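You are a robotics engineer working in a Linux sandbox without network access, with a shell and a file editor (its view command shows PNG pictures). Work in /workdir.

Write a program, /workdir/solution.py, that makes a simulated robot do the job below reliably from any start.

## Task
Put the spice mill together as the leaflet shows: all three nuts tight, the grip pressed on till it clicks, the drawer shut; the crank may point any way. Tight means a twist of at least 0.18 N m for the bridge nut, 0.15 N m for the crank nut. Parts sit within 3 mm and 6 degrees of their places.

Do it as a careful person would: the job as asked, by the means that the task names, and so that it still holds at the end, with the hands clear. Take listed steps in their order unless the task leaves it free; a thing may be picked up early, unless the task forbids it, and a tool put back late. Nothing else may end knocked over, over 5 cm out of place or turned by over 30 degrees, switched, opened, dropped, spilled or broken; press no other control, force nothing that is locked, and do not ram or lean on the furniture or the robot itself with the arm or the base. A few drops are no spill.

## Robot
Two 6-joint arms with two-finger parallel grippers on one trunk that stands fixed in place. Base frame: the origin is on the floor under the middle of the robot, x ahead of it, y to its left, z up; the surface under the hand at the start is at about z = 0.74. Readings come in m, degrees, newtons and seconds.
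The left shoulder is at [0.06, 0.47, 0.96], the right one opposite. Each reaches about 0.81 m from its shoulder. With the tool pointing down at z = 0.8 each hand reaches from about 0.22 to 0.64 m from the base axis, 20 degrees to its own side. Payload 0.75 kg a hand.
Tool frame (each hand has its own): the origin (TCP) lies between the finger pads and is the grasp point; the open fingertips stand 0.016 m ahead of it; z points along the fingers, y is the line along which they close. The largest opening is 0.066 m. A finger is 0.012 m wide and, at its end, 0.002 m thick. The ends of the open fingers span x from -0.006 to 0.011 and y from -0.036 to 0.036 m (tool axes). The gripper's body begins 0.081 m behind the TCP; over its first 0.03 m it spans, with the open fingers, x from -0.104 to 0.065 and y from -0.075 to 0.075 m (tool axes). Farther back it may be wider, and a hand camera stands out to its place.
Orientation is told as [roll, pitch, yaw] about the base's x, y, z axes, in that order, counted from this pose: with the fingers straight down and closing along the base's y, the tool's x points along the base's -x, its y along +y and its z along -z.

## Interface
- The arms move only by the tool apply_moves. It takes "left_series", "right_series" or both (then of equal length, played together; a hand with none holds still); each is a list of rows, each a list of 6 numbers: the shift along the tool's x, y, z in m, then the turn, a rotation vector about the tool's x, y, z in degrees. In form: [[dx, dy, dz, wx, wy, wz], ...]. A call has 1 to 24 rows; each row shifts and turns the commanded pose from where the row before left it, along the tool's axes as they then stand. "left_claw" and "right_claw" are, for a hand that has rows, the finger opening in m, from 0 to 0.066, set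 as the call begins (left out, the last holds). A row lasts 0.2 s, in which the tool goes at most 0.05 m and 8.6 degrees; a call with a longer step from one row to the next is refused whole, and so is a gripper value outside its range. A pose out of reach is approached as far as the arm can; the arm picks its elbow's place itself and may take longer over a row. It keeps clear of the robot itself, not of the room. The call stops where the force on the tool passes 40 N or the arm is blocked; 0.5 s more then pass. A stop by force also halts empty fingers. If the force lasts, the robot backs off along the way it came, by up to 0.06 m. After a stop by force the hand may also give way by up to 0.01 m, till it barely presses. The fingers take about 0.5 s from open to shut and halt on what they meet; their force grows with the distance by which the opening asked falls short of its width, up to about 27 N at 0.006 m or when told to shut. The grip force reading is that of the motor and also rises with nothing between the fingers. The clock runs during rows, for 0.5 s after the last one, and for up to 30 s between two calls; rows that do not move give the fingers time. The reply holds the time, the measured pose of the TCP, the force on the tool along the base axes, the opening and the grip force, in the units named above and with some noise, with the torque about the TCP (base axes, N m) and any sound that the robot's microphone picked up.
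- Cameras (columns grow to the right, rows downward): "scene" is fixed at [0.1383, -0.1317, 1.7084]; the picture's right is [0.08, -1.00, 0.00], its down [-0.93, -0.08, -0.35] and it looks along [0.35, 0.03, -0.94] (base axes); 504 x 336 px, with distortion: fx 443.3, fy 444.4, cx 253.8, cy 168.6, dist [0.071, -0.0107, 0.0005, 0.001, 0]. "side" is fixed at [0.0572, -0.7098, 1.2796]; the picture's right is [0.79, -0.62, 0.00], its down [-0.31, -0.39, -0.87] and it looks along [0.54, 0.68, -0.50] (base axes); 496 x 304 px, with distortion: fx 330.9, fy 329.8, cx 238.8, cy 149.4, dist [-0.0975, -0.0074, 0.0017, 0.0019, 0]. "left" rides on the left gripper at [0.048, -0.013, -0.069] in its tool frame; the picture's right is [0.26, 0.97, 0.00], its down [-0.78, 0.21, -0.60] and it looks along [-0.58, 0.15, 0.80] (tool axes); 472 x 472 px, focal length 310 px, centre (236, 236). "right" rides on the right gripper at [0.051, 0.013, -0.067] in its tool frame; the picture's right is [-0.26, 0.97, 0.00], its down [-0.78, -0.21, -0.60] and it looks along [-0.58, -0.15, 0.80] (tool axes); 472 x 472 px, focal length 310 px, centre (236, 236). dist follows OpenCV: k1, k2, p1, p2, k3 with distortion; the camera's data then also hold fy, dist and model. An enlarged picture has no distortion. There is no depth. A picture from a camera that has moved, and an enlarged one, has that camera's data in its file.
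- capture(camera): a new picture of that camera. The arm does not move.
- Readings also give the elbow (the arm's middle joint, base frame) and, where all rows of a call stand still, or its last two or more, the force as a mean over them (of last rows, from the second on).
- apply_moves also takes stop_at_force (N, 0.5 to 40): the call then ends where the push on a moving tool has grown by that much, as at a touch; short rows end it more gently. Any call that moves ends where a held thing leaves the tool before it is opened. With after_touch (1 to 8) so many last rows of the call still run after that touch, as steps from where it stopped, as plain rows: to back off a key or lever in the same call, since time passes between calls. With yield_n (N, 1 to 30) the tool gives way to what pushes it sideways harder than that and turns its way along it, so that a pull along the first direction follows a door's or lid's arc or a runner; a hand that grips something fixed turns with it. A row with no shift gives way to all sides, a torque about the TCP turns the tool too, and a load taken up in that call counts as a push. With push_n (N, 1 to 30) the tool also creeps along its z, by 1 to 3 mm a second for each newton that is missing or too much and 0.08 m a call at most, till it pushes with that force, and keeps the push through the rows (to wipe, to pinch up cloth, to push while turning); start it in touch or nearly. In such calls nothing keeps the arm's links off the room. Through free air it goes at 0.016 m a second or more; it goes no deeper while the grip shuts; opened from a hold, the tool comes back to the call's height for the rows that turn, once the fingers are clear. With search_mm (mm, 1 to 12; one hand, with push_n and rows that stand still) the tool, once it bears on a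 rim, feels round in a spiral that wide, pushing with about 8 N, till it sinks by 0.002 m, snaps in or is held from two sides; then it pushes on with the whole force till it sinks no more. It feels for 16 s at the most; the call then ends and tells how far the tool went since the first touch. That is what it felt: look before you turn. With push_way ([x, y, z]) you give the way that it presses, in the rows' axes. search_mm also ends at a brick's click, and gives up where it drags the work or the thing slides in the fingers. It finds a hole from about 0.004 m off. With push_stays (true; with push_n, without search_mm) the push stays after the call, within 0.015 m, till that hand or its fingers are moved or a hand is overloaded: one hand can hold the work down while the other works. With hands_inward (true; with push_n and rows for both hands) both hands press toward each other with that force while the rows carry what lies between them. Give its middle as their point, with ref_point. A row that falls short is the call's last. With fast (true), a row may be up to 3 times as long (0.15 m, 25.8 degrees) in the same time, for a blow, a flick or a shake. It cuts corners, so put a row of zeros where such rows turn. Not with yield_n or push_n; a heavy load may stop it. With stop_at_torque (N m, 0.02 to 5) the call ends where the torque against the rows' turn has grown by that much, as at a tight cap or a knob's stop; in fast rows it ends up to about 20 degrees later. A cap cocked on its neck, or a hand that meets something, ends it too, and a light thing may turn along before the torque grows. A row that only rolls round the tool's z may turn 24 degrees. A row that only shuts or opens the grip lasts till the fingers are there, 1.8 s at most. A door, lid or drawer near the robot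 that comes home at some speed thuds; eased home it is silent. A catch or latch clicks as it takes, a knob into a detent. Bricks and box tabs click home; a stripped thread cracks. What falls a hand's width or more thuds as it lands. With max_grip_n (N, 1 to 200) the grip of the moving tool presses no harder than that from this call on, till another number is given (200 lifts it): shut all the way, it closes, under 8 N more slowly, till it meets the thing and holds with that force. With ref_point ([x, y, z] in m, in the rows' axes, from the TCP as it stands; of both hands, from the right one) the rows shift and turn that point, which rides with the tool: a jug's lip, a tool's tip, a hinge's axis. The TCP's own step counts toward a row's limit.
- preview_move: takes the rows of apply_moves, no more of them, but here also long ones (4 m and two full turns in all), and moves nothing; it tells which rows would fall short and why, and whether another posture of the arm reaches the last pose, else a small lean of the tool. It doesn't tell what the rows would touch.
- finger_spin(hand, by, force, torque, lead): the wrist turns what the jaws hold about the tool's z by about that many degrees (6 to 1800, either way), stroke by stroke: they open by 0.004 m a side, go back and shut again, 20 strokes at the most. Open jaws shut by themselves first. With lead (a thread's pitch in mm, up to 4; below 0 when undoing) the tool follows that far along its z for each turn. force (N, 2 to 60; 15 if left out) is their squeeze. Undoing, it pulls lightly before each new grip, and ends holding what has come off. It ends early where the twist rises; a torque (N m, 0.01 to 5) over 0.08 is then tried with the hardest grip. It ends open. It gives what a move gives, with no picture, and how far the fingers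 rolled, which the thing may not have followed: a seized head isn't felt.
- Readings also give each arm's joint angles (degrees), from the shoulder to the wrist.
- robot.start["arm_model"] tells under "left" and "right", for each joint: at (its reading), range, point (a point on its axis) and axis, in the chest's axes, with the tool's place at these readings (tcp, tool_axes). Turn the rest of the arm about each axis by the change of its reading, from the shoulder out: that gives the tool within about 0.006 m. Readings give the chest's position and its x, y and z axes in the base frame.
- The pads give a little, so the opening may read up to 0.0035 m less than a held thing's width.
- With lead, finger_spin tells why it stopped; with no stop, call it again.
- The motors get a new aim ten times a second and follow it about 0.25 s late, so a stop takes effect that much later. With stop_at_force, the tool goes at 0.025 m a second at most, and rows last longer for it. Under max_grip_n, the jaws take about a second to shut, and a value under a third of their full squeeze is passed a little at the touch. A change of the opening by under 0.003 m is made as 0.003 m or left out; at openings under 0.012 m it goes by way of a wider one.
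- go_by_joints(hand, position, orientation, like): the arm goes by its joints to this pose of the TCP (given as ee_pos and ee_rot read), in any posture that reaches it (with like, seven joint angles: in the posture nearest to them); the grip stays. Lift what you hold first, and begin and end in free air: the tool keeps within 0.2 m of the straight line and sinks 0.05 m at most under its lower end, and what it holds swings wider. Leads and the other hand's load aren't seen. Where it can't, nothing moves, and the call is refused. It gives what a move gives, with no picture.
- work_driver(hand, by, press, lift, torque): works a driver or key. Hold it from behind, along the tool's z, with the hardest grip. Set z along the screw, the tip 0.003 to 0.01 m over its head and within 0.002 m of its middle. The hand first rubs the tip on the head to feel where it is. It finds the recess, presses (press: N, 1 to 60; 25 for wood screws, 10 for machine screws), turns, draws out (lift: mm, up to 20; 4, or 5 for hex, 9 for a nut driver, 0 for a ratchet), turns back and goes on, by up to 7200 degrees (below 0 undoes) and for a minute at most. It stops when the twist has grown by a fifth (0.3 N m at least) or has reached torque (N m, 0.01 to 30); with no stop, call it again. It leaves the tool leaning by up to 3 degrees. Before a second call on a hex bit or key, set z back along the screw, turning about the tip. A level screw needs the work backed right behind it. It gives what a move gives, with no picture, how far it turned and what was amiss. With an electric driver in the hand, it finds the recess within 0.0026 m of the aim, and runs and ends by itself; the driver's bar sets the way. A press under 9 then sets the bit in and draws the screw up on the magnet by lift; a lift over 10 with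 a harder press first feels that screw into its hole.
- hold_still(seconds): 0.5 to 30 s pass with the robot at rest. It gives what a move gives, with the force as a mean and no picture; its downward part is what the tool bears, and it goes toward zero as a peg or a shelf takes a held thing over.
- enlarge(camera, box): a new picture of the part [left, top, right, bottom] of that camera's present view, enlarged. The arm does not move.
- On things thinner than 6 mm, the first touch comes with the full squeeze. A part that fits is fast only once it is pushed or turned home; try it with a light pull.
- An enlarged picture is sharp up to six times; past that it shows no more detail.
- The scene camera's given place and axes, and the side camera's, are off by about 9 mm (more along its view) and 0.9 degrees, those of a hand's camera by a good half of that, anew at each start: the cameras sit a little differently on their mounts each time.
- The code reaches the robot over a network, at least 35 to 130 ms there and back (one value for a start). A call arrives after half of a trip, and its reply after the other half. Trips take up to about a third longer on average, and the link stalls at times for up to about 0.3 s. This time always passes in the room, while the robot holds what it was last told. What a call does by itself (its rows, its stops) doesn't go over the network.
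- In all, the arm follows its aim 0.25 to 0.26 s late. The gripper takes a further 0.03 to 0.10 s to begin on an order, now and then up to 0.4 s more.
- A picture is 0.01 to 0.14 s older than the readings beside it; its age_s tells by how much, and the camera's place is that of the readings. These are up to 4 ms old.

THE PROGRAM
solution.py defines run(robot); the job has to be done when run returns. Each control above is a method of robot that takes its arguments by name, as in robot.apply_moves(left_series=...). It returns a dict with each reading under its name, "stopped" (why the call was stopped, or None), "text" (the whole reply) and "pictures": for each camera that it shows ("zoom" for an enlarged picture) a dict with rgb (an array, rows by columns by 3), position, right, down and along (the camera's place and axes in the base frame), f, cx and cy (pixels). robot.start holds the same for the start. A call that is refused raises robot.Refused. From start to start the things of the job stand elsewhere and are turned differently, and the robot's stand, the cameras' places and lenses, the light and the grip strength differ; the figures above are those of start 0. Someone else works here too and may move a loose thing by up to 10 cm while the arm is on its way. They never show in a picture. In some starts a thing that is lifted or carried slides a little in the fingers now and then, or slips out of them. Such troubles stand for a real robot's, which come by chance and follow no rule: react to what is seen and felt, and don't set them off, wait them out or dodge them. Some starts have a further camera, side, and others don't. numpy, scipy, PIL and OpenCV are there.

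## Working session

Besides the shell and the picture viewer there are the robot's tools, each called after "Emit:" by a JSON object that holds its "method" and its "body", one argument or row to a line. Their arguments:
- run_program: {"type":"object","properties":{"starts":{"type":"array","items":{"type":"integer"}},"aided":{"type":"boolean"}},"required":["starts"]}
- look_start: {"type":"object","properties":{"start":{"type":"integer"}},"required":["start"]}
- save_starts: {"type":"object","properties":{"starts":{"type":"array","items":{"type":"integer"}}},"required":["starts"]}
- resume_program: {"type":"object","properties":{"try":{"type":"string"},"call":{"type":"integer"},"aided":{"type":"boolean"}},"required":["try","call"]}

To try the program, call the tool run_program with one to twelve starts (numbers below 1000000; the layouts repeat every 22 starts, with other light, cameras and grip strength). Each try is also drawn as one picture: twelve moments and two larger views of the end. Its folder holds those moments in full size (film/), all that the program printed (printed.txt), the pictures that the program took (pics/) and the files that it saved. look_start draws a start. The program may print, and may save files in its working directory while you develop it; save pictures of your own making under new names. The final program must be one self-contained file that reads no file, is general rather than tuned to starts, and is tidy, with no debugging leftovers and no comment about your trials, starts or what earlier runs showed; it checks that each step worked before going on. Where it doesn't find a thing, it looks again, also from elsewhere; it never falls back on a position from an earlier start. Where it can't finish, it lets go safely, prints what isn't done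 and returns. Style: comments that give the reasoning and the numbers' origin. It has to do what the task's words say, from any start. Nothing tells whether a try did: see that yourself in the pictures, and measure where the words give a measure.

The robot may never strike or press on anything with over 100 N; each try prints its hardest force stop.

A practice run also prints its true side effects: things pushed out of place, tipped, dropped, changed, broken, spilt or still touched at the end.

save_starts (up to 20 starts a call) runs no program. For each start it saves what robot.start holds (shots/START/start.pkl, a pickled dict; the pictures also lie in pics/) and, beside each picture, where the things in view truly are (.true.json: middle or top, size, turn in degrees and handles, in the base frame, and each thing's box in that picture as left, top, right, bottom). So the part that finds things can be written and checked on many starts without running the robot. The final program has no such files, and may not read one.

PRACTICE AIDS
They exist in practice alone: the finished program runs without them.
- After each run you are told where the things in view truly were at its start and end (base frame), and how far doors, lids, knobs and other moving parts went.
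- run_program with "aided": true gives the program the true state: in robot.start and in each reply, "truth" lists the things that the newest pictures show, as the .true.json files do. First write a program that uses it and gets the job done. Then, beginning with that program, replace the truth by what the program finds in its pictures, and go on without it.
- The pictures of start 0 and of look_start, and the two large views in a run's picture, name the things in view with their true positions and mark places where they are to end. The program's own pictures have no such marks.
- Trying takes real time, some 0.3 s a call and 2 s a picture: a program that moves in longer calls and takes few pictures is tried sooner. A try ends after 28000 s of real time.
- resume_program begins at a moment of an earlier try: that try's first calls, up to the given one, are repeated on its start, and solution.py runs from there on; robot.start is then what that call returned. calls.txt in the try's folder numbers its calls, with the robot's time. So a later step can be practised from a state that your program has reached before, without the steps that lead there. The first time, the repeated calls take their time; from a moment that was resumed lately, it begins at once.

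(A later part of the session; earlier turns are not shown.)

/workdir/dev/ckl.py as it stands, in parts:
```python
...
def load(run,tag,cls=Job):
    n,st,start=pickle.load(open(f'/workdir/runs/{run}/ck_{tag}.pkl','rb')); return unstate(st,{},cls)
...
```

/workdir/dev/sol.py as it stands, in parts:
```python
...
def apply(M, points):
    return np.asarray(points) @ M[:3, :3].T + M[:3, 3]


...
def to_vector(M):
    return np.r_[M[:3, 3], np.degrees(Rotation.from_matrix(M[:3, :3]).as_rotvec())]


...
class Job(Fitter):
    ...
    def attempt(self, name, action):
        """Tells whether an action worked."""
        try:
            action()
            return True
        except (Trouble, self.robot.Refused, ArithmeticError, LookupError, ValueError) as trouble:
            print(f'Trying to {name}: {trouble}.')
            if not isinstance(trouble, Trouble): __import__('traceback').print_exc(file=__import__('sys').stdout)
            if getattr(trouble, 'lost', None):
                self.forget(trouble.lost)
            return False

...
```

View /tmp/m.png

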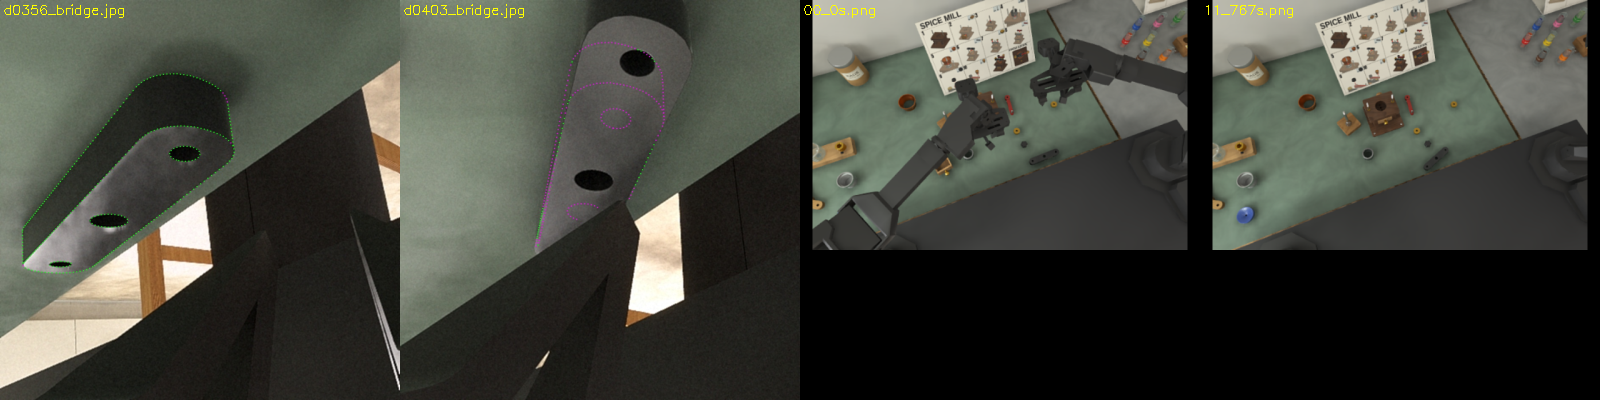

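```bash
cd /workdir; cat dev/ckl.py; cat dev/hooks.py | head -90; ls runs/043_start23/pics | sed -n '1,400p' | grep -E "^(3[6-9][0-9]|40[0-9])" | tr '\n' ' '; awk '$1>=375 && $1<=403' runs/043_start23/calls.txt | cut -c1-150
```

```text
import sol
from sol import *
import pickle,sys,time
np.set_printoptions(precision=1,suppress=True,linewidth=200)
def unstate(o,memo,cls):
    if type(o) is tuple and o and isinstance(o[0],str) and o[0]=='@robot': return None
    if type(o) is tuple and o and isinstance(o[0],str) and o[0]=='@shape': return SHAPES.get(o[1])
    if type(o) is dict and '@cls' in o:
        if id(o) not in memo:
            c=cls if o['@cls']=='Job' else getattr(sol,o['@cls']); memo[id(o)]=x=c.__new__(c); x.__dict__.update({k:unstate(v,memo,cls) for k,v in o.items() if k!='@cls'})
        return memo[id(o)]
    if type(o) in(list,tuple): return type(o)(unstate(v,memo,cls) for v in o)
    if type(o) is dict: return {k:unstate(v,memo,cls) for k,v in o.items()}
    return o
def load(run,tag,cls=Job):
    n,st,start=pickle.load(open(f'/workdir/runs/{run}/ck_{tag}.pkl','rb')); return unstate(st,{},cls)
def thing(c,kind): return [t for t in c.things if t.kind==kind][0]
# ======== dev hooks ========
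import pickle, os, sys, json, time
np.set_printoptions(precision=2,suppress=True,linewidth=200)
NAMES={'spice drawer':'drawer','burr spindle':'spindle','ring burr':'ring','copper hopper':'hopper','mill bridge':'bridge','mill crank':'crank','bridge nut':'nut','crank nut':'cap','crank grip':'grip','spindle block':'block'}
class Rec:
    """counts calls, keeps a log of the moves"""
    def __init__(s,robot,n=0): s.r=robot; s.start=robot.start; s.Refused=robot.Refused; s.n=n; s.t=0; s.log=open('moves.txt','w')
    def __getattr__(s,name):
        f=getattr(s.r,name)
        def g(**k):
            r=f(**k); s.n+=1; s.t=r.get('t',s.t); s.text=r.get('text','')
            if name not in('capture','enlarge'):
                for side in ('left','right'):
                    if side+'_series' in k or k.get('hand')==side or name=='hold_still':
                        rows=np.array(k.get(side+'_series',[[0]*6])); 
                        print(s.n,r['t'],name[:5],side[0],len(rows),(rows.sum(0)*[1e3,1e3,1e3,1,1,1]).round(1),{a:b for a,b in k.items() if 'series' not in a},'->',r[side+'_ee_pos'],r[side+'_ee_rot'],'F',r[side+'_ft_force'],'T',r[side+'_wrist_torque'],'w',r[side+'_gripper_width'],r[side+'_grasp_force'],extra(r),file=s.log,flush=True)
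                if extra(r): print('   !',s.n,str(extra(r))[:150])
            return r
        return g
def extra(r): return {k:v for k,v in r.items() if not k.startswith(('left_','right_','chest')) and k not in('t','text','pictures','truth') and v and 'allow' not in k and 'so far' not in k} or ''
ROBOT=[None]; NPIC=[0]
def dbg(view,items,tag):
    sc=2 if view.size.max()<600 else 1
    im=cv2.resize(view.rgb[:,:,::-1],None,fx=sc,fy=sc,interpolation=cv2.INTER_CUBIC)
    for shape,M,oth in items:
        P,n=view.outline(shape,M,oth,4)
        if len(P)==0: continue
        u=view.pixels(P); off,w=view.nearest_edges(u,n,2)
        for p,o,k in zip(u,off,w): cv2.circle(im,tuple(np.int32(((p+0.5)*sc-0.5)*8)),7,(0,255,0) if abs(o)<1 and k>0.3 else (255,0,255),-1,cv2.LINE_AA,3)
    cv2.imwrite(f'd{ROBOT[0].n:04d}_{tag}.jpg',im)
KIND={id(s):k for k,s in SHAPES.items()}
_locate=locate
def locate(view,shape,expected,sigma,frame=None,others=(),*a,**k):
    f=_locate(view,shape,expected,sigma,frame,others,*a,**k); tag=KIND.get(id(shape),'x')
    dbg(view,[(shape,f.pose,others)],tag)
    c=shift(*shape.middle) if tag=='mill' else np.eye(4)
    print(f'   see {ROBOT[0].n} {tag} {f.score:.2f} n{f.count} d',gap(expected@c,f.pose@c))
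    pickle.dump(dict(rgb=view.rgb,f=view.f,centre=view.centre,camera=view.camera,blockers=[(KIND.get(id(s),'finger%d'%(s is FINGER_MASKS[1])),M) for s,M in view.blockers],expected=expected,found=f.pose,sigma=sigma,frame=frame,others=[(KIND.get(id(s)),M) for s,M in others]),open(f'v{ROBOT[0].n:04d}_{tag}.pkl','wb'))
    return f
def snap(arm,tag,at=None,size=None):
    v=arm.look(at,size); cv2.imwrite(f's{ROBOT[0].n:04d}_{tag}.jpg',v.rgb[:,:,::-1]); return v
def scene_snap(cell,tag,at=(0,0,100),half=130,cam='scene'):
    lens=cell.robot.start['pictures'][cam] if cam in cell.robot.start['pictures'] else cell.lenses[cam]
    v=View(lens,cell.arms[0].base@camera_pose(lens)); u=v.pixels(np.array(at,float)); h=half*v.f/norm(v.camera[:3,3]-at)
    r=cell.robot.enlarge(camera=cam,box=[int(x) for x in (u[0]-h*1.3,u[1]-h,u[0]+h*1.3,u[1]+h)])
    cv2.imwrite(f's{ROBOT[0].n:04d}_{tag}.jpg',r['pictures']['zoom']['rgb'][:,:,::-1]); return r
def truth(cell,*kinds,near=1e9):
    r=cell.robot.capture(camera='scene'); t=r.get('truth') or []; t=t['things'] if isinstance(t,dict) else t
    for x in t:
        p=apply(cell.truebase,np.array(x['centre'])*1e3)
        if NAMES.get(x['name']) in kinds and norm(p[:2])<near: print('   TRUTH',x['name'],p,'yaw',x['yaw'],{k:v for k,v in x.items() if k not in('name','centre','size','yaw','box','foot_top_z') and v})
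class Pk(pickle.Pickler):
    def persistent_id(s,o):
        if isinstance(o,Rec): return 'robot'
        if isinstance(o,Shape): return KIND.get(id(o))
    def reducer_override(s,o):
        if isinstance(o,type) and globals().get(o.__name__) is o: return (str,('CLS:'+o.__name__,))
        return NotImplemented
def state(o,memo):
    if isinstance(o,Rec): return ('@robot',)
    if isinstance(o,Shape): return ('@shape',KIND.get(id(o)))
    if type(o).__name__ in globals() and hasattr(o,'__dict__'):
        if id(o) not in memo: memo[id(o)]=d={'@cls':type(o).__name__}; d.update({k:state(v,memo) for k,v in o.__dict__.items()})
        return memo[id(o)]
    if type(o) in(list,tuple): return type(o)(state(v,memo) for v in o)
    if type(o) is dict: return {k:state(v,memo) for k,v in o.items()}
    return o
def unstate(o,robot,memo):
    if type(o) is tuple and o and isinstance(o[0],str) and o[0]=='@robot': return robot
    if type(o) is tuple and o and isinstance(o[0],str) and o[0]=='@shape': return SHAPES.get(o[1])
    if type(o) is dict and '@cls' in o:
        if id(o) not in memo:
            c=globals()['Job' if o['@cls']=='Cell' and 'Job' in globals() else o['@cls']]; memo[id(o)]=x=c.__new__(c); x.__dict__.update({k:unstate(v,robot,memo) for k,v in o.items() if k!='@cls'})
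        return memo[id(o)]
    if type(o) in(list,tuple): return type(o)(unstate(v,robot,memo) for v in o)
    if type(o) is dict: return {k:unstate(v,robot,memo) for k,v in o.items()}
    return o
def save(cell,tag):
    cell.arms[0].take(cell.robot.hold_still(seconds=0.5))
    pickle.dump((cell.robot.n,state(cell,{}),cell.robot.start),open(f'ck_{tag}.pkl','wb')); print(f'CHECKPOINT {tag} call {cell.robot.n} t {cell.robot.t} wall {time.time()-T0:.0f}')
def restore(robot,path):
    n,st,start=pickle.load(open(path,'rb')); r=Rec(robot,n); ROBOT[0]=r; cell=unstate(st,r,{})
    for a in cell.arms: a.take(robot.start)
    r.start=start
    if not hasattr(cell,'stand'): cell.stand=Thing('stand',cell.arms[0].base); cell.things.append(cell.stand)
    return cell
T0=time.time()
def again(f,*a):
    try: return f(*a)
    except Trouble as e: print('TROUBLE',e); return f(*a)
365_left.json 365_left.png 387_left.json 387_left.png 396_zoom.json 396_zoom.png 375 486.8 s apply_moves
376 488.1 s apply_moves
377 489.5 s apply_moves
378 491.0 s apply_moves
379 494.9 s apply_moves
380 494.9 s enlarge
381 496.2 s apply_moves
382 500.0 s apply_moves
383 500.0 s enlarge
384 500.1 s enlarge
385 500.1 s enlarge
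386 500.2 s enlarge
387 500.2 s enlarge
388 500.3 s enlarge
389 500.3 s enlarge
390 500.4 s enlarge
391 500.4 s enlarge
392 500.5 s enlarge
393 500.5 s enlarge
394 500.6 s enlarge
395 506.0 s apply_moves
396 506.0 s capture
397 508.0 s apply_moves
398 508.1 s capture
399 518.9 s apply_moves
400 524.3 s apply_moves
401 526.3 s apply_moves
402 527.2 s apply_moves
403 527.3 s enlarge
```

```bash
cd /workdir; cat src/20_vision.py; sed -n 1,75p src/40_plan.py
```

```text
# ---------------------------------------------------------------------------------------------------------------
# Seeing: a shape's edges are drawn into a picture and its pose is moved till they lie on the picture's edges
# ---------------------------------------------------------------------------------------------------------------

BORDER = 100        # pixels around an edge map, so that a shape can slide out of the picture


def camera_pose(picture):
    u, _, vt = np.linalg.svd(np.array([picture['right'], picture['down'], picture['along']]).T)
    return pose(u @ vt, np.asarray(picture['position']) * 1e3)


class View:
    """A picture without distortion, with the camera's pose and the things (shape, pose) that block its sight."""

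    def __init__(self, picture, camera, blockers=()):
        self.rgb, self.camera, self.blockers = picture['rgb'], camera, list(blockers)
        self.f, self.centre = picture['f'], np.array([picture['cx'], picture['cy']]) - 0.5
        self.image = cv2.GaussianBlur(self.rgb.astype(np.float32), (0, 0), 0.7)
        self.size = np.array(self.rgb.shape[1::-1])
        self.maps = {}

    def pixels(self, points):
        p = apply(inv(self.camera), points)
        return self.centre + self.f * p[..., :2] / np.maximum(p[..., 2:], 1)

    def hidden(self, points, things):
        """Which points lie over 1 mm behind a face of one of the things."""
        eye = self.camera[:3, 3]
        distance = norm(points - eye, axis=1)[:, None]
        rays = ((points - eye) / distance).astype(np.float32)
        hidden = np.zeros(len(points), bool)
        for shape, M in things:
            near = norm(np.cross(rays, apply(M, shape.middle) - eye), axis=1) < shape.radius
            if near.any():
                t = (apply(M, shape.points) - eye)[shape.triangles]
                volume = (np.cross(t[:, 0], t[:, 1]) * t[:, 2]).sum(1)
                t, volume = t[volume < -1e-3], volume[volume < -1e-3, None]
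                a, b, c = (rays[near] @ (np.cross(t[:, i - 2], t[:, i - 1]) / volume).T.astype(np.float32)
                           for i in range(3))
                hidden[near] |= ((a >= 0) & (b >= 0) & (c >= 0) & ((a + b + c) * (distance[near] - 1) > 1)).any(1)
        return hidden

    def outline(self, shape, M, others=(), spacing=5):
        """Points a few pixels apart on the edges that are in sight, and the edges' normals in the picture."""
        a, b = shape.points[shape.edges[:, 0]], shape.points[shape.edges[:, 1]]
        facing = ((apply(inv(M), self.camera[:3, 3]) - a)[:, None] * shape.normals).sum(2) > 0
        keep = (facing[:, 0] != facing[:, 1]) | (shape.sharp & facing[:, 0])
        a, b = apply(M, a[keep]), apply(M, b[keep])
        keep = np.minimum(*((p - self.camera[:3, 3]) @ self.camera[:3, 2] for p in (a, b))) > 5
        a, b = a[keep], b[keep]
        along = self.pixels(b) - self.pixels(a)
        length = np.minimum(norm(along, axis=1), 1500)
        total = np.r_[0, np.cumsum(length)]
        at = np.arange(spacing / 2, total[-1], spacing)
        e = np.searchsorted(total, at, side='right') - 1
        points = a[e] + (b[e] - a[e]) * ((at - total[e]) / length[e])[:, None]
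        u = self.pixels(points)
        keep = ((u > 3) & (u < self.size - 4)).all(1)
        keep[keep] = ~self.hidden(points[keep], [(shape, M), *others, *self.blockers])
        along = along[e[keep]] / norm(along[e[keep]], axis=1)[:, None]
        return points[keep], np.c_[along[:, 1], -along[:, 0]]

    def nearest_edges(self, u, normals, reach):
        """How far along each normal the likeliest edge lies, and how clear it is (0 to 1)."""
        steps = np.arange(-reach - 2, reach + 3, dtype=np.float32)
        line = u[:, None] + steps[None, :, None] * normals[:, None]
        colour = 0
        for aside in (-1.2, 0, 1.2):
            at = (line + aside * normals[:, None, ::-1] * [-1, 1]).astype(np.float32)
            colour = colour + cv2.remap(self.image, at[..., 0], at[..., 1], cv2.INTER_LINEAR,
                                        borderMode=cv2.BORDER_REPLICATE) / 3
        change = colour[:, 2:] - colour[:, :-2]
        grey = change.mean(2, keepdims=True)
        # A change of hue counts for more than one of brightness, which shadows also make.
        strength = np.sqrt(grey[..., 0] ** 2 + 3 * ((change - grey) ** 2).sum(2))
        before, here, after = strength[:, :-2], strength[:, 1:-1], strength[:, 2:]
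        peak = (here >= before) & (here > after)
        offset = steps[2:-2] + np.where(peak, 0.5 * (before - after) / np.minimum(before - 2 * here + after, -1e-6), 0)
        contrast = here / (colour[:, 2:-2].mean(2) + 20)
        clear = peak * np.clip((contrast - 0.02) / 0.12, 0, 1) * (1 + np.minimum(contrast, 1)) / 1.3
        best = np.arange(len(u)), (clear * np.exp(-0.5 * (offset / (0.6 * reach)) ** 2)).argmax(1)
        return offset[best], np.minimum(clear[best], 1)

    def edge_maps(self, step):
        """How well an edge of each of eight directions fits at every step-th pixel; 0 on average by chance."""
        if step not in self.maps:
            small = cv2.GaussianBlur(self.image, (0, 0), 0.6 * step)[::step, ::step]
            grey = small.mean(2, keepdims=True)
            channels = np.concatenate([grey, 1.7 * (small - grey)], 2)
            gx, gy = (cv2.Sobel(channels, cv2.CV_32F, *d) / 4 / (grey + 20) for d in ((1, 0), (0, 1)))
            xx, xy, yy = (gx * gx).sum(2), (gx * gy).sum(2), (gy * gy).sum(2)
            strength, angle = np.clip((np.sqrt(xx + yy) - 0.03) / 0.15, 0, 1), 0.5 * np.arctan2(2 * xy, xx - yy)
            maps = [strength * (np.cos(angle - i * np.pi / 8) ** 8 - 0.27) / 0.73 for i in range(8)]
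            self.maps[step] = np.pad(np.float32(maps), ((0, 0), (BORDER, BORDER), (BORDER, BORDER)))
        return self.maps[step]

    def slide(self, shape, M, reach, others=(), step=2):
        """Slides a shape across the picture by up to reach (mm).  Gives the best match and the pose there."""
        points, normals = self.outline(shape, M, others, 6)
        if len(points) < 8:
            return 0.0, M
        scale = ((points - self.camera[:3, 3]) @ self.camera[:3, 2]).mean() / self.f
        r, maps = min(int(reach / scale / step) + 1, BORDER - 1), self.edge_maps(step)
        match = np.zeros((2 * r + 1, 2 * r + 1), np.float32)
        directions = np.round(np.arctan2(normals[:, 1], normals[:, 0]) / (np.pi / 8)).astype(int) % 8
        for (x, y), i in zip(np.round(self.pixels(points) / step).astype(int) + BORDER - r, directions):
            match += maps[i, y:y + 2 * r + 1, x:x + 2 * r + 1]
        y, x = np.unravel_index(match.argmax(), match.shape)
        return match.max() / len(points), shift(*(self.camera[:3, :2] @ [x - r, y - r] * step * scale)) @ M


class Fit:
    """A pose that was found; the share of the edges that were seen there, their number, and the pose's weight."""

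    def __init__(self, M, score, count, weight):
        self.pose, self.score, self.count, self.weight = M, score, count, weight


def fit(sights, start, expected, sigma, frame, others=(), reaches=(10, 6, 4, 3, 2, 2)):
    """Fits one pose to sights: (view, shape, the shape's offset from that pose).

    The pose is held toward the expected one; sigma is its spread along and about the axes of frame.
    """
    M, prior = start, np.diag(1 / np.asarray(sigma, float) ** 2)
    for reach in reaches:
        slopes, offsets, clears = [], [], []
        for view, shape, offset in sights:
            points, normals = view.outline(shape, M @ offset, others)
            if len(points):
                found, clear = view.nearest_edges(view.pixels(points), normals, reach)
                p = apply(inv(view.camera), points)
                slope = np.c_[normals, -(normals * p[:, :2]).sum(1) / p[:, 2]] * view.f / p[:, 2:]
                slope = slope @ view.camera[:3, :3].T @ frame[:3, :3]
                slopes.append(np.c_[slope, np.radians(np.cross(apply(inv(frame), points), slope))])
                offsets.append(found)
                clears.append(clear)
        if not slopes:
            return Fit(M, 0.0, 0, np.zeros((6, 6)))
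        J, found, clear = np.vstack(slopes), np.concatenate(offsets), np.concatenate(clears)
        strayed = to_vector(inv(frame) @ M @ inv(expected) @ frame)
        # A wide search also takes wrong edges, so it is trusted less.
        trust = min(1.0, (3 / reach) ** 2)
        w = clear * trust
        for _ in range(8):
            weight = J.T @ (J * w[:, None])
            step = np.linalg.solve(weight + prior, J.T @ (w * found) - prior @ strayed)
            rest = found - J @ step
            w = clear * trust / (1 + (rest / (0.25 * reach)) ** 2) ** 2
        M = frame @ from_vector(step) @ inv(frame) @ M
    return Fit(M, float((clear * (abs(rest) < 1)).mean()), len(rest), weight)


def locate(view, shape, expected, sigma, frame=None, others=(), guesses=None, reach=None, keep=2):
    """Finds a shape in one view: slides each guess into place, then fits the best of them."""
    frame = pose(None, apply(expected, shape.middle)) if frame is None else frame
    reach = 3 * max(sigma[:3]) if reach is None else reach
    slid = sorted((view.slide(shape, M, reach, others) for M in guesses or [expected]), key=lambda s: -s[0])
    fits = [fit([(view, shape, np.eye(4))], M, expected, sigma, frame, others) for _, M in slid[:keep]]
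    return max(fits, key=lambda f: f.score)
# ---------------------------------------------------------------------------------------------------------------
# Room: what the hand must keep clear of, and the grasps
# ---------------------------------------------------------------------------------------------------------------

def post(r, z0, z1, x=0, y=0):
    return x - r, x + r, y - r, y + r, z0, z1, r


# Boxes (x0, x1, y0, y1, z0, z1, radius of the upright edges) that enclose each thing.
SOLIDS = {
    'mill': [(-84, 56, -66, 66, 0, PORCH, 6), (-42, 42, -46, 46, 0, TOP, 0), (-48, 48, -60, 60, 58, TOP, 6),
             *(post(r, TOP, z, y=y) for y in (-STUD_Y, STUD_Y) for r, z in ((3, STUD_TIP), (6, TOP + 4)))],
    'block': [(-35, 35, -35, 35, 0, 18, 6)],
    'drawer': [(-36, 34, -29, 29, 0, 32, 0), (-55, -36, -9, 9, 8, 26, 3)],
    'spindle': [post(13, 0, 10), post(5, -11, 106)],
    'ring': [post(21, 0, 26)],
    'hopper': [post(34, 17, 34), post(29, 0, 17)],
    'bridge': [(-60, 60, -12, 12, 0, 14, 11)],
    'nut': [post(13, 0, 16)],
    'crank': [post(11, 0, 11.5), (0, 79, -7, 7, 0, 9.5, 6), post(3.5, 0, 25, x=PIN)],
    'cap': [post(13, 0, 18)],
    'grip': [post(13.5, 9, 33), post(10, 0, 9)],
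    'leaflet': [(-3, 100, -213, 213, 0, 312, 0)],
    'lane': [(-143, -84, -34, 34, 0, 40, 5)],
    'assembly': [post(34, TOP, 108), (-13, 13, -61, 61, 108, 138, 11), post(13, 108, 174)],
    'hand': [(-14, 11, -23, 23, -2, 16, 3), (-24, 17, -39, 39, -35, -2, 10), (-32, 32, -42, 42, -81, -35, 10),
             (-24, 24, -76, 76, -107, -80, 0), (24, 66, -24, 24, -92, -66, 0), (-36, 36, -34, 34, -240, -107, 10),
             (-110, -34, -34, 34, -152, -103, 0)],      # one that stays at the mill, in its tool's frame
    'stand': [(-300, 203, -700, 700, 780, 836, 0)],       # the plate that carries the arms, in the base frame
}


def grid(x0, x1, y0, y1, z0, z1, step):
    """Points on the faces of a box."""
    axes = [np.linspace(a, b, int((b - a) / step) + 2) for a, b in ((x0, x1), (y0, y1), (z0, z1))]
    points = np.stack(np.meshgrid(*axes), -1).reshape(-1, 3)
    return points[((points == (x0, y0, z0)) | (points == (x1, y1, z1))).any(1)]


def finger_points():
    """Points on the finger at +y when shut; its sections are (z, x0, x1, y0, y1)."""
    sections = np.array([(-81, -25, 25, 5, 26), (-55, -32, 32, 5, 27), (-35, -23, 16, 4, 25), (16, -5, 6, 0, 2)])
    rows = [[np.interp(z, sections[:, 0], column) for column in sections.T[1:]] + [z, z]
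            for z in np.linspace(-81, 16, 17)]
    return np.unique(np.vstack([grid(*row, 7) for row in rows]), axis=0)


FINGER_POINTS = finger_points()
# The fingers' rail, the hand's camera, the wrist, and the large camera mount.
HAND_POINTS = np.vstack([grid(-24, 24, -76, 76, -107, -80, 10), grid(25, 66, -24, 24, -92, -66, 10),
                         grid(-34, 34, -28, 28, -215, -107, 14), grid(-110, -34, -34, 34, -152, -103, 14)])


LOOSE = ('drawer', 'block', 'hopper', 'bridge', 'crank', 'ring', 'nut', 'nut', 'cap', 'grip', 'spindle')


class Thing:
    def __init__(self, kind, M):
        self.kind, self.pose, self.shape, self.loose = kind, M, SHAPES.get(kind), kind in LOOSE
        self.sure = True        # that it is there, and of the side on which it lies

    @property
    def middle(self):
        return apply(self.pose, self.shape.middle)

    def slide_to(self, M):
        """Takes place and heading from a fit, whose height and tilt only hold the camera's errors."""
        middle = shift(*self.shape.middle)
        self.pose = moved(self.pose @ middle, gap(self.pose @ middle, M @ middle) * (1, 1, 0, 0, 0, 1)) @ inv(middle)


class Room:
    """The table and some things on it."""

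    def __init__(self, things):
```

```bash
cd /workdir; cat > dev/t1.py <<'E'
from ckl import *
import glob
for run in sorted(glob.glob('/workdir/runs/04[123]_start*')):
    try: c=load(run.split('/')[-1],0)
    except Exception as e: print(run,e); continue
    print(run[-11:], 'area0',round(c.area[0]), 'plate edge (calibrated) at y=-300,0,300', [round(apply(c.stand.pose,(203,y,0))[0]) for y in (-300,0,300)], to_vector(c.stand.pose))
E
python dev/t1.py; cat dev/det1.py; cat dev/od.py; cat dev/off.py; sed -n 75,184p src/40_plan.py
```

```text
041_start14 area0 -292 plate edge (calibrated) at y=-300,0,300 [-281, -285, -288] [-487.6  -81.1 -739.9    0.     0.     0.6]
041_start25 area0 -410 plate edge (calibrated) at y=-300,0,300 [-382, -384, -387] [-587.3  118.4 -741.4    0.     0.     0.5]
041_start26 area0 -383 plate edge (calibrated) at y=-300,0,300 [-380, -381, -382] [-584.2   17.2 -739.9    0.     0.     0.2]
/workdir/runs/041_start28 [Errno 2] No such file or directory: '/workdir/runs/041_start28/ck_0.pkl'
042_start22 area0 -288 plate edge (calibrated) at y=-300,0,300 [-280, -280, -281] [-483.3  120.6 -739.6    0.     0.     0.1]
042_start23 area0 -283 plate edge (calibrated) at y=-300,0,300 [-287, -288, -289] [-491.2  -32.8 -741.     0.     0.     0.3]
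042_start28 area0 -259 plate edge (calibrated) at y=-300,0,300 [-236, -237, -237] [-439.7  -28.1 -739.8    0.     0.     0.1]
042_start32 area0 -399 plate edge (calibrated) at y=-300,0,300 [-383, -384, -386] [-587.2   21.6 -740.5    0.     0.     0.2]
043_start23 area0 -265 plate edge (calibrated) at y=-300,0,300 [-288, -288, -289] [-491.2  -32.1 -740.7    0.     0.     0. ]
043_start28 area0 -241 plate edge (calibrated) at y=-300,0,300 [-236, -237, -237] [-439.7  -28.6 -739.4    0.     0.     0.1]
043_start32 area0 -381 plate edge (calibrated) at y=-300,0,300 [-383, -383, -384] [-586.1   22.1 -739.8    0.     0.     0.1]
043_start34 area0 -343 plate edge (calibrated) at y=-300,0,300 [-327, -329, -332] [-532.3  -35.7 -740.2    0.     0.     0.5]
from off import *
import sol,io,contextlib
def one(i):
    p,th=over(i); sol.mosaic=lambda *a:p
    c=Job(Fake(i)); c.park=lambda a:None
    out=io.StringIO()
    with contextlib.redirect_stdout(out): c.find_mill(); c.survey(by_hand=False)
    W=inv(th[0][1]); line=f'{i:2d} '
    for l in out.getvalue().splitlines():
        w=l.split(); 
        if w[0]=='survey' and float(w[2])<0.7: line+=f' {w[1]} {w[2]}'
    for t in c.things:
        if t.kind in LOOSE and t.kind!='block':
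            d=min([norm((t.middle-apply(W@M,t.shape.middle))[:2]) for k,M in th if k==t.kind],default=-1)
            if d>7 or d<0: line+=f' WRONG {t.kind} {d:.0f} {t.middle}'
    print(line,'missing',c.missing(),flush=True)
from multiprocessing import Pool
Pool(2).map(one,range(20),1)
import sys,glob,pickle; sys.path.insert(0,'/workdir/dev')
from sol import *
np.set_printoptions(precision=2,suppress=True,linewidth=200)
LAY=pickle.load(open('/workdir/dev/layouts.pkl','rb'))
NAMES={'spice drawer':'drawer','burr spindle':'spindle','ring burr':'ring','copper hopper':'hopper','mill bridge':'bridge','mill crank':'crank','bridge nut':'nut','crank nut':'cap','crank grip':'grip','spindle block':'block'}
def truth_pose(t):
    k=NAMES[t['name']]; c=np.array(t['centre'])*1e3; M=shift(c[0],c[1],740)@turn(2,t['yaw'])
    if k=='drawer': M=M@turn(2,90)@shift(9)
    if k=='crank': M=M@shift(-34)
    if k=='spindle': M=M@shift(z=18)
    if k=='grip': M=M@shift(z=12)@turn(1,75)@shift(z=-16.5)
    return k,M
def over(i):
    p,t,raw=pickle.load(open(glob.glob(f'/workdir/runs/01[123]_start{i}/over.pkl')[0],'rb'))
    t=t['things'] if isinstance(t,dict) else t
    m=LAY[i]['mill']
    return p,[('mill',shift(m[0],m[1],740))]+[truth_pose(x) for x in t if x['name'] in NAMES]
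def draw(view,items,im=None,sc=1):
    im=cv2.resize(view.rgb[:,:,::-1],None,fx=sc,fy=sc,interpolation=cv2.INTER_CUBIC) if im is None else im
    for shape,M,*oth in items:
        P,n=view.outline(shape,M,oth[0] if oth else (),4)
        if len(P)==0: continue
        u=view.pixels(P); off,w=view.nearest_edges(u,n,2)
        for p,o,k in zip(u,off,w): cv2.circle(im,tuple(np.int32(((p+0.5)*sc-0.5)*8)),6,(0,255,0) if abs(o)<1 and k>0.3 else (255,0,255),-1,cv2.LINE_AA,3)
    return im
def sheet(ims,cols,out,sc=1):
    ims=[cv2.resize(i,None,fx=sc,fy=sc,interpolation=cv2.INTER_AREA) for i in ims]
    h=max(i.shape[0] for i in ims); w=max(i.shape[1] for i in ims); M=np.zeros(((len(ims)+cols-1)//cols*h,cols*w,3),np.uint8)
    for k,i in enumerate(ims): r,c=divmod(k,cols); M[r*h:r*h+i.shape[0],c*w:c*w+i.shape[1]]=i
    cv2.imwrite(out,M)
from od import *
class Fake:
    def __init__(s,i): s.start=pickle.load(open(f'/workdir/shots/{i}/start.pkl','rb'))
def cell_for(i,cls=None):
    c=(cls or globals().get('Job',Handler))(Fake(i)); p,th=over(i); W=inv(th[0][1])
    if not any(k=='block' for k,M in th): th+=[('block',M@shift(z=-18)) for k,M in th if k=='spindle']
    for a in c.arms: a.base=W
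    c.base=c.stand.pose=W; c.area=(208+W[0,3],260,-470,470)
    for k,M in th[1:]: c.things.append(Thing(k,W@M))
    M=pickle.load(open('/workdir/dev/leaf.pkl','rb'))[i]; c.things.append(Thing('leaflet',shift(-3,0,-4.3)@M))
    return c
SEAT={'drawer':shift(-6,0,7.5),'spindle':shift(z=58),'ring':shift(z=58),'hopper':shift(z=74),'bridge':shift(z=108)@turn(2,90)}
def upto(c,kind):
    nuts=[shift(0,48,122),shift(0,-48,122)]
    for k in ['drawer','spindle','ring','hopper','bridge','nut','crank']:
        if k==kind: break
        for t in c.things:
            if t.kind==k: t.pose=SEAT[k] if k!='nut' else nuts.pop(); t.loose=False
    return c
    def __init__(self, things):
        self.boxes = []
        for thing in things:
            for *bounds, r in SOLIDS[thing.kind]:
                low, high = np.array(bounds[::2], float), np.array(bounds[1::2], float)
                self.boxes.append((inv(thing.pose @ shift(*(low + high) / 2)), (high - low) / 2 - (r, r, 0), r))

    def __add__(self, other):
        both = Room([])
        both.boxes = self.boxes + other.boxes
        return both

    def distance(self, points, limit=30.0):
        """The least distance from some points to the things, up to a limit."""
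        middle = (points.min(0) + points.max(0)) / 2
        radius = norm(points - middle, axis=1).max()
        for frame, half, r in self.boxes:
            if norm(np.maximum(abs(apply(frame, middle)) - half, 0)) - r - radius < limit:
                d = abs(apply(frame, points)) - half
                flat = np.hypot(*np.maximum(d[:, :2], 0).T) + np.minimum(d[:, :2].max(1), 0) - r
                both = np.hypot(np.maximum(flat, 0), np.maximum(d[:, 2], 0)) + np.minimum(np.maximum(flat, d[:, 2]), 0)
                limit = min(limit, both.min())
        return limit

    def clearance(self, P, opening):
        """How near the hand comes to anything.  Only the fingertips are let near the table."""
        finger = FINGER_POINTS + (0, opening / 2, 0)
        fingers, hand = apply(P, np.vstack([finger, finger * (1, -1, 1)])), apply(P, HAND_POINTS)
        return min(self.distance(fingers), self.distance(hand) - 2, hand[:, 2].min() - 2, 8 * fingers[:, 2].min())

    def widest(self, poses, least):
        """The widest opening that leaves the hand room at some poses; the wider it is, the more its camera sees."""
        return next((w for w in range(OPEN, least, -5) if all(self.clearance(P, w) > 8 for P in poses)), least)


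class Grasp:
    """The tool's pose on a part, the part's width there, the opening to come with, and how little it is liked."""

    def __init__(self, M, width, opening, cost):
        self.pose, self.width, self.opening, self.cost = M, width, opening, cost


PAD = 9         # how far ahead of the TCP the fingers bear on a part: they taper, and meet it near their tips
TILTS = (10, 20, 30, 38, 45, 52)


def pinch(point, azimuth, tilt, width, cost=0.0, spare=16, back=0.0):
    M = lean(point, azimuth, tilt) @ shift(z=-PAD - back)
    return Grasp(M, width, min(width + spare, OPEN), cost + abs(tilt - 25) / 30)


def grasps_for(kind):
    """The grasps by which a part can be fitted."""
    if kind == 'drawer':
        return [pinch((-18, 0, 18), azimuth, tilt, 58) for azimuth in (0, 180) for tilt in TILTS]
    if kind == 'spindle':
        # Should it have fallen over, it is taken near its cone, where it lies highest, and with the very fingertips.
        return ([pinch((0, 0, z), 0, tilt, 10, (z - 50) / 30, 24) for z in (50, 66, 80) for tilt in TILTS]
                + [pinch((0, 0, z), 0, tilt, 10, 1.5, 24, 2.5) for z in (38, 50) for tilt in (45, 52, 60, 68)])
    if kind == 'ring':
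        return [pinch((0, 0, 21), 0, tilt, 42, spare=14) for tilt in TILTS]
    if kind == 'hopper':
        # Wider than the jaws open, it is taken by its wall, which flares by 14 degrees near the rim.
        return [Grasp(shift(0, side * 31.6, 29) @ turn(0, -side * 14) @ lean((0, 0, 0), 0, tilt) @ shift(z=-PAD - 1),
                      3, 22, tilt / 30) for side in (1, -1) for tilt in (0, *TILTS)]
    if kind == 'bridge':
        return [pinch((x, 0, 12), 0, tilt, 24, (x / 25) ** 2) for x in (0, -14, -28, -40) for tilt in TILTS]
    if kind in ('nut', 'cap'):
        return [pinch((0, 0, 11), 0, tilt, 26) for tilt in TILTS]
    if kind == 'crank':
        # Taken by its arm, it turns in the fingers as soon as the hub touches anything.
        return [pinch((x, 0, 10.5), azimuth, tilt, 14 if x else 22, 1.5 if x else 0)
                for x, azimuth in ((0, 0), (0, 180), (20, 0), (26, 180)) for tilt in TILTS]
    # The grip lies on its side, so the fingers come at it from any angle to its axis.
    return [pinch((0, 0, 22.5), 0, tilt, 27, abs(abs(tilt) - 55) / 60 - abs(tilt - 25) / 30 + 0.5 * (tilt < 0))
            for tilt in (-100, -85, -70, -55, -45, -35, -26, 40, 50, 60, 70, 80, 90, 100, 110, 120, 127)]


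# Lines along which the jaws can close on a part that is only to be moved: a point, its axes (y is the line),
# the width, how little it is liked, and how far the fingers may tilt from the part's z axis.
ACROSS, ALONG, UPRIGHT = np.eye(4), turn(2, 90), turn(0, 90)
PINCHES = {
    'drawer': [((-18, 0, 16), ACROSS, 58, 0.3, 180), ((12, 0, 16), ACROSS, 58, 0.5, 180),
               ((-49, 0, 17), ACROSS, 17, 1.5, 180), ((-10, 0, 16), UPRIGHT, 31, 1, 180),
               *(((0, y, 24), ACROSS, 4, 1, 45) for y in (-27, 27)), ((32, 0, 24), ALONG, 4, 1.2, 30)],
    'spindle': [((0, 0, z), ACROSS, 10, 0.3, 150) for z in (32, 55, 78)],
    'ring': [((0, 0, 13), ACROSS, 42, 0.3, 180)],
    'hopper': [((0, 0, 8), ACROSS, 52, 0.5, -70)],          # by its foot, and then only from beside or below
    'bridge': [((x, 0, 7), axes, width, 0.3 + abs(x) / 45, 180)
               for x in (0, -25, -48, 25) for axes, width in ((ACROSS, 24), (UPRIGHT, 14))],
    'nut': [((0, 0, 10.5), ACROSS, 26, 0.3, 180)],
    'cap': [((0, 0, 10.5), ACROSS, 26, 0.3, 180)],
    'crank': [*(((x, 0, 5), ACROSS, 14, 0.3 + abs(x - 30) / 40, 180) for x in (22, 40, 56)),
              ((35, 0, 5), UPRIGHT, 10, 0.5, 180), *(((0, 0, 6), turn(2, a), 22, 1.2, 70) for a in (0, 25, -25))],
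    # The grip's head is nearly a ball; taken askew, it turns between the closing jaws.
    'grip': [((0, 0, 22), ACROSS, 27, 0.3, 180), ((0, 0, 10), ACROSS, 20, 1.5, 180), ((0, 0, 17), UPRIGHT, 33, 1.5, 0),
             *(((0, 0, 21), turn(0, a), 29, 0.3 + a / 35, 180) for a in (20, 40))],
}


def rough_grasps(kind):
    """The grasps by which a part can be moved, however it lies.  Some are shallow, to stay off the table."""
    grasps = grasps_for(kind)
    for point, axes, width, cost, limit in PINCHES[kind]:
        for tilt in range(-180, 180, 12):
            for azimuth, back in ((0, 0), (180, 0), (0, 4.5), (180, 4.5)):
                if abs(tilt) <= limit or 0 < -limit <= abs(tilt):
                    M = shift(*point) @ axes @ lean((0, 0, 0), azimuth, tilt) @ shift(z=-PAD - back)
                    grasps.append(Grasp(M, width, min(width + 12, OPEN), cost + back / 9))
    return grasps
```

```bash
cd /workdir; for r in runs/03[6-9]_* runs/04*; do echo "$r: $(grep -E "Trying|TROUBLE" $r/printed.txt | sed -E 's/Trying to //; s/stopped in row.*//' | cut -c1-70 | uniq -c | head -5 | tr '\n' '|')"; done; echo; for r in runs/03[6-9]_* runs/04*; do echo "$r: $(awk '/==== STEP 6/,/==== STEP 7/' $r/printed.txt | grep -E "PLAN|LEFT|wiggle" | sed -E 's/PLAN bridge (left|right) ([0-9.]+) ([0-9.]+) \[ *([-0-9.]+).*/P \1 \3 x=\4/; s/ *LEFT bridge ([0-9.]+) ([-0-9.]+).*/L\1:\2/; s/ *wiggle.*/w/' | tr '\n' ' ')"; done
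```

```text
runs/036_start2:       1 put the hopper on: the left arm was stopped on its way: |      2 put the hopper on: the hopper is not where it was.|
runs/036_start5:       1 put the drawer in: the drawer did not go into its opening.|
runs/036_start7:       1 put the drawer in: the drawer did not go into its opening.|      1 put the hopper on: the left arm was stopped on its way: |      1 put the hopper on: the hopper is not where it was.|
runs/036_start9:       1 stand the spindle in the body: the spindle did not go into its place.|      4 stand the spindle in the body: the spindle is not where it was.|
runs/037_start14:       2 stand the spindle in the body: the grip is not where it was.|      4 stand the spindle in the body: no way was found to bring the spindle t|      1 stand the spindle in the body: the spindle slipped out of the fingers.|      1 stand the spindle in the body: no way was found to bring the spindle t|
runs/037_start16:       8 run the first bridge nut down: the nut did not go into its place.|
runs/037_start4:       2 run the first bridge nut down: the nut did not go into its place.|      2 tighten the second bridge nut: the nut did not go into its place.|      1 tighten the second bridge nut: the nut slipped out of the fingers.|      1 take a hand away: the right arm was stopped on its way: |      3 tighten the second bridge nut: the nut is not where it seemed to be.|
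runs/037_start7:       2 run the first bridge nut down: the nut did not go into its place.|      1 run the first bridge nut down: the nut slipped out of the fingers.|      4 run the first bridge nut down: the nut did not go into its place.|      8 tighten the second bridge nut: the nut did not go down.|
runs/038_start4: 
runs/039_start4: 
runs/040_start16:       8 press the grip on: the grip did not click.|
runs/041_start14: 
runs/041_start25:       2 find the mill and its parts: the left arm was stopped on its way: |      1 shut the drawer: the drawer stands 5 mm open.|
runs/041_start26:       2 shut the drawer: the drawer stands 11 mm open.|      2 put the crank on: the crank did not go into its place.|
runs/041_start28:       8 find the mill and its parts: the left camera did not make out its fing|
runs/042_start22:       1 put the ring burr on: the ring slipped out of the fingers.|      1 tighten the second bridge nut: the nut slipped out of the fingers.|
runs/042_start23:       1 put the drawer in: the drawer is not where it was.|      1 put the crank on: the hand did not get to the crank.|      8 press the grip on: no hand can get at the grip.|
runs/042_start28:       1 make out the bridge: the bridge is not where it seemed to be.|      1 put the hopper on: the hopper is not where it was.|      1 put the hopper on: the hopper is not where it seemed to be.|      1 put the bridge on: no hand can get at the bridge.|      2 put the bridge on: the bridge is not where it seemed to be.|
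runs/042_start32:       1 put the bridge on: no hand can get at the bridge.|      7 put the bridge on: the bridge is not where it seemed to be.|
runs/043_start23:       1 put the drawer in: the drawer is not where it was.|      1 put the drawer in: the left arm was stopped on its way: |      1 put the drawer in: the drawer slipped out of the fingers.|      1 stand the spindle in the body: the bridge is not where it seemed to be|      7 stand the spindle in the body: the bridge is not where it was.|
runs/043_start28: 
runs/043_start32:       1 tighten the crank nut: the cap slipped out of the fingers.|      1 tighten the crank nut: the cap is not where it seemed to be.|
runs/043_start34:       1 stand the spindle in the body: the grip is not where it seemed to be.|      4 stand the spindle in the body: the spindle did not go into its place.|      3 stand the spindle in the body: no hand can get at the spindle.|

runs/036_start2: P right 1.4 x=-20.36 L55.5:-4.0 L36:-0.7 w L22:-0.2 
runs/036_start5: P right 2.1 x=-20.36 L55.5:-1.8 w L36:-0.7 w L22:0.9 
runs/036_start7: P left 1.2 x=-5.54 L55.5:-1.2 L36:0.3 L22:-0.2 
runs/036_start9: 
runs/037_start14: 
runs/037_start16: P right 1.7 x=-34.36 L55.5:0.8 w L36:-4.4 L22:0.6 
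runs/037_start4: P right 0.7 x=-55.94 L55.5:0.8 L36:-2.4 w L22:0.1 
runs/037_start7: P left 1.2 x=-5.54 L55.5:0.0 w w L36:5.6 L36:0.2 w L22:0.4 
runs/038_start4: 
runs/039_start4: 
runs/040_start16: 
runs/041_start14: P right 1.8 x=-6.36 L55.5:-1.9 L36:0.2 L22:1.0 
runs/041_start25: P right 1.8 x=-4.5 L55.5:-1.7 w w L36:6.2 w w L36:6.3 w L36:1.1 L22:-0.3 
runs/041_start26: P right 1.2 x=-46.36 L55.5:-0.9 L36:-8.3 L22:0.2 
runs/041_start28: 
runs/042_start22: P right 0.8 x=-1.56 L55.5:-5.7 w w L36:-3.1 L22:-0.2 
runs/042_start23: P right 1.3 x=-21.09 L55.5:-0.0 L36:0.4 L22:0.5 
runs/042_start28: P right 1.3 x=-34.36 L55.5:0.9 w w L36:4.5 L36:0.9 L22:0.2 
runs/042_start32: 
runs/043_start23: 
runs/043_start28: P right 1.3 x=-34.36 L55.5:-0.8 L36:-0.2 L22:-0.5 
runs/043_start32: P right 1.3 x=-46.36 L55.5:-2.0 L36:1.0 L36:-2.6 L36:-28.4 L22:1.1 
runs/043_start34: 
```

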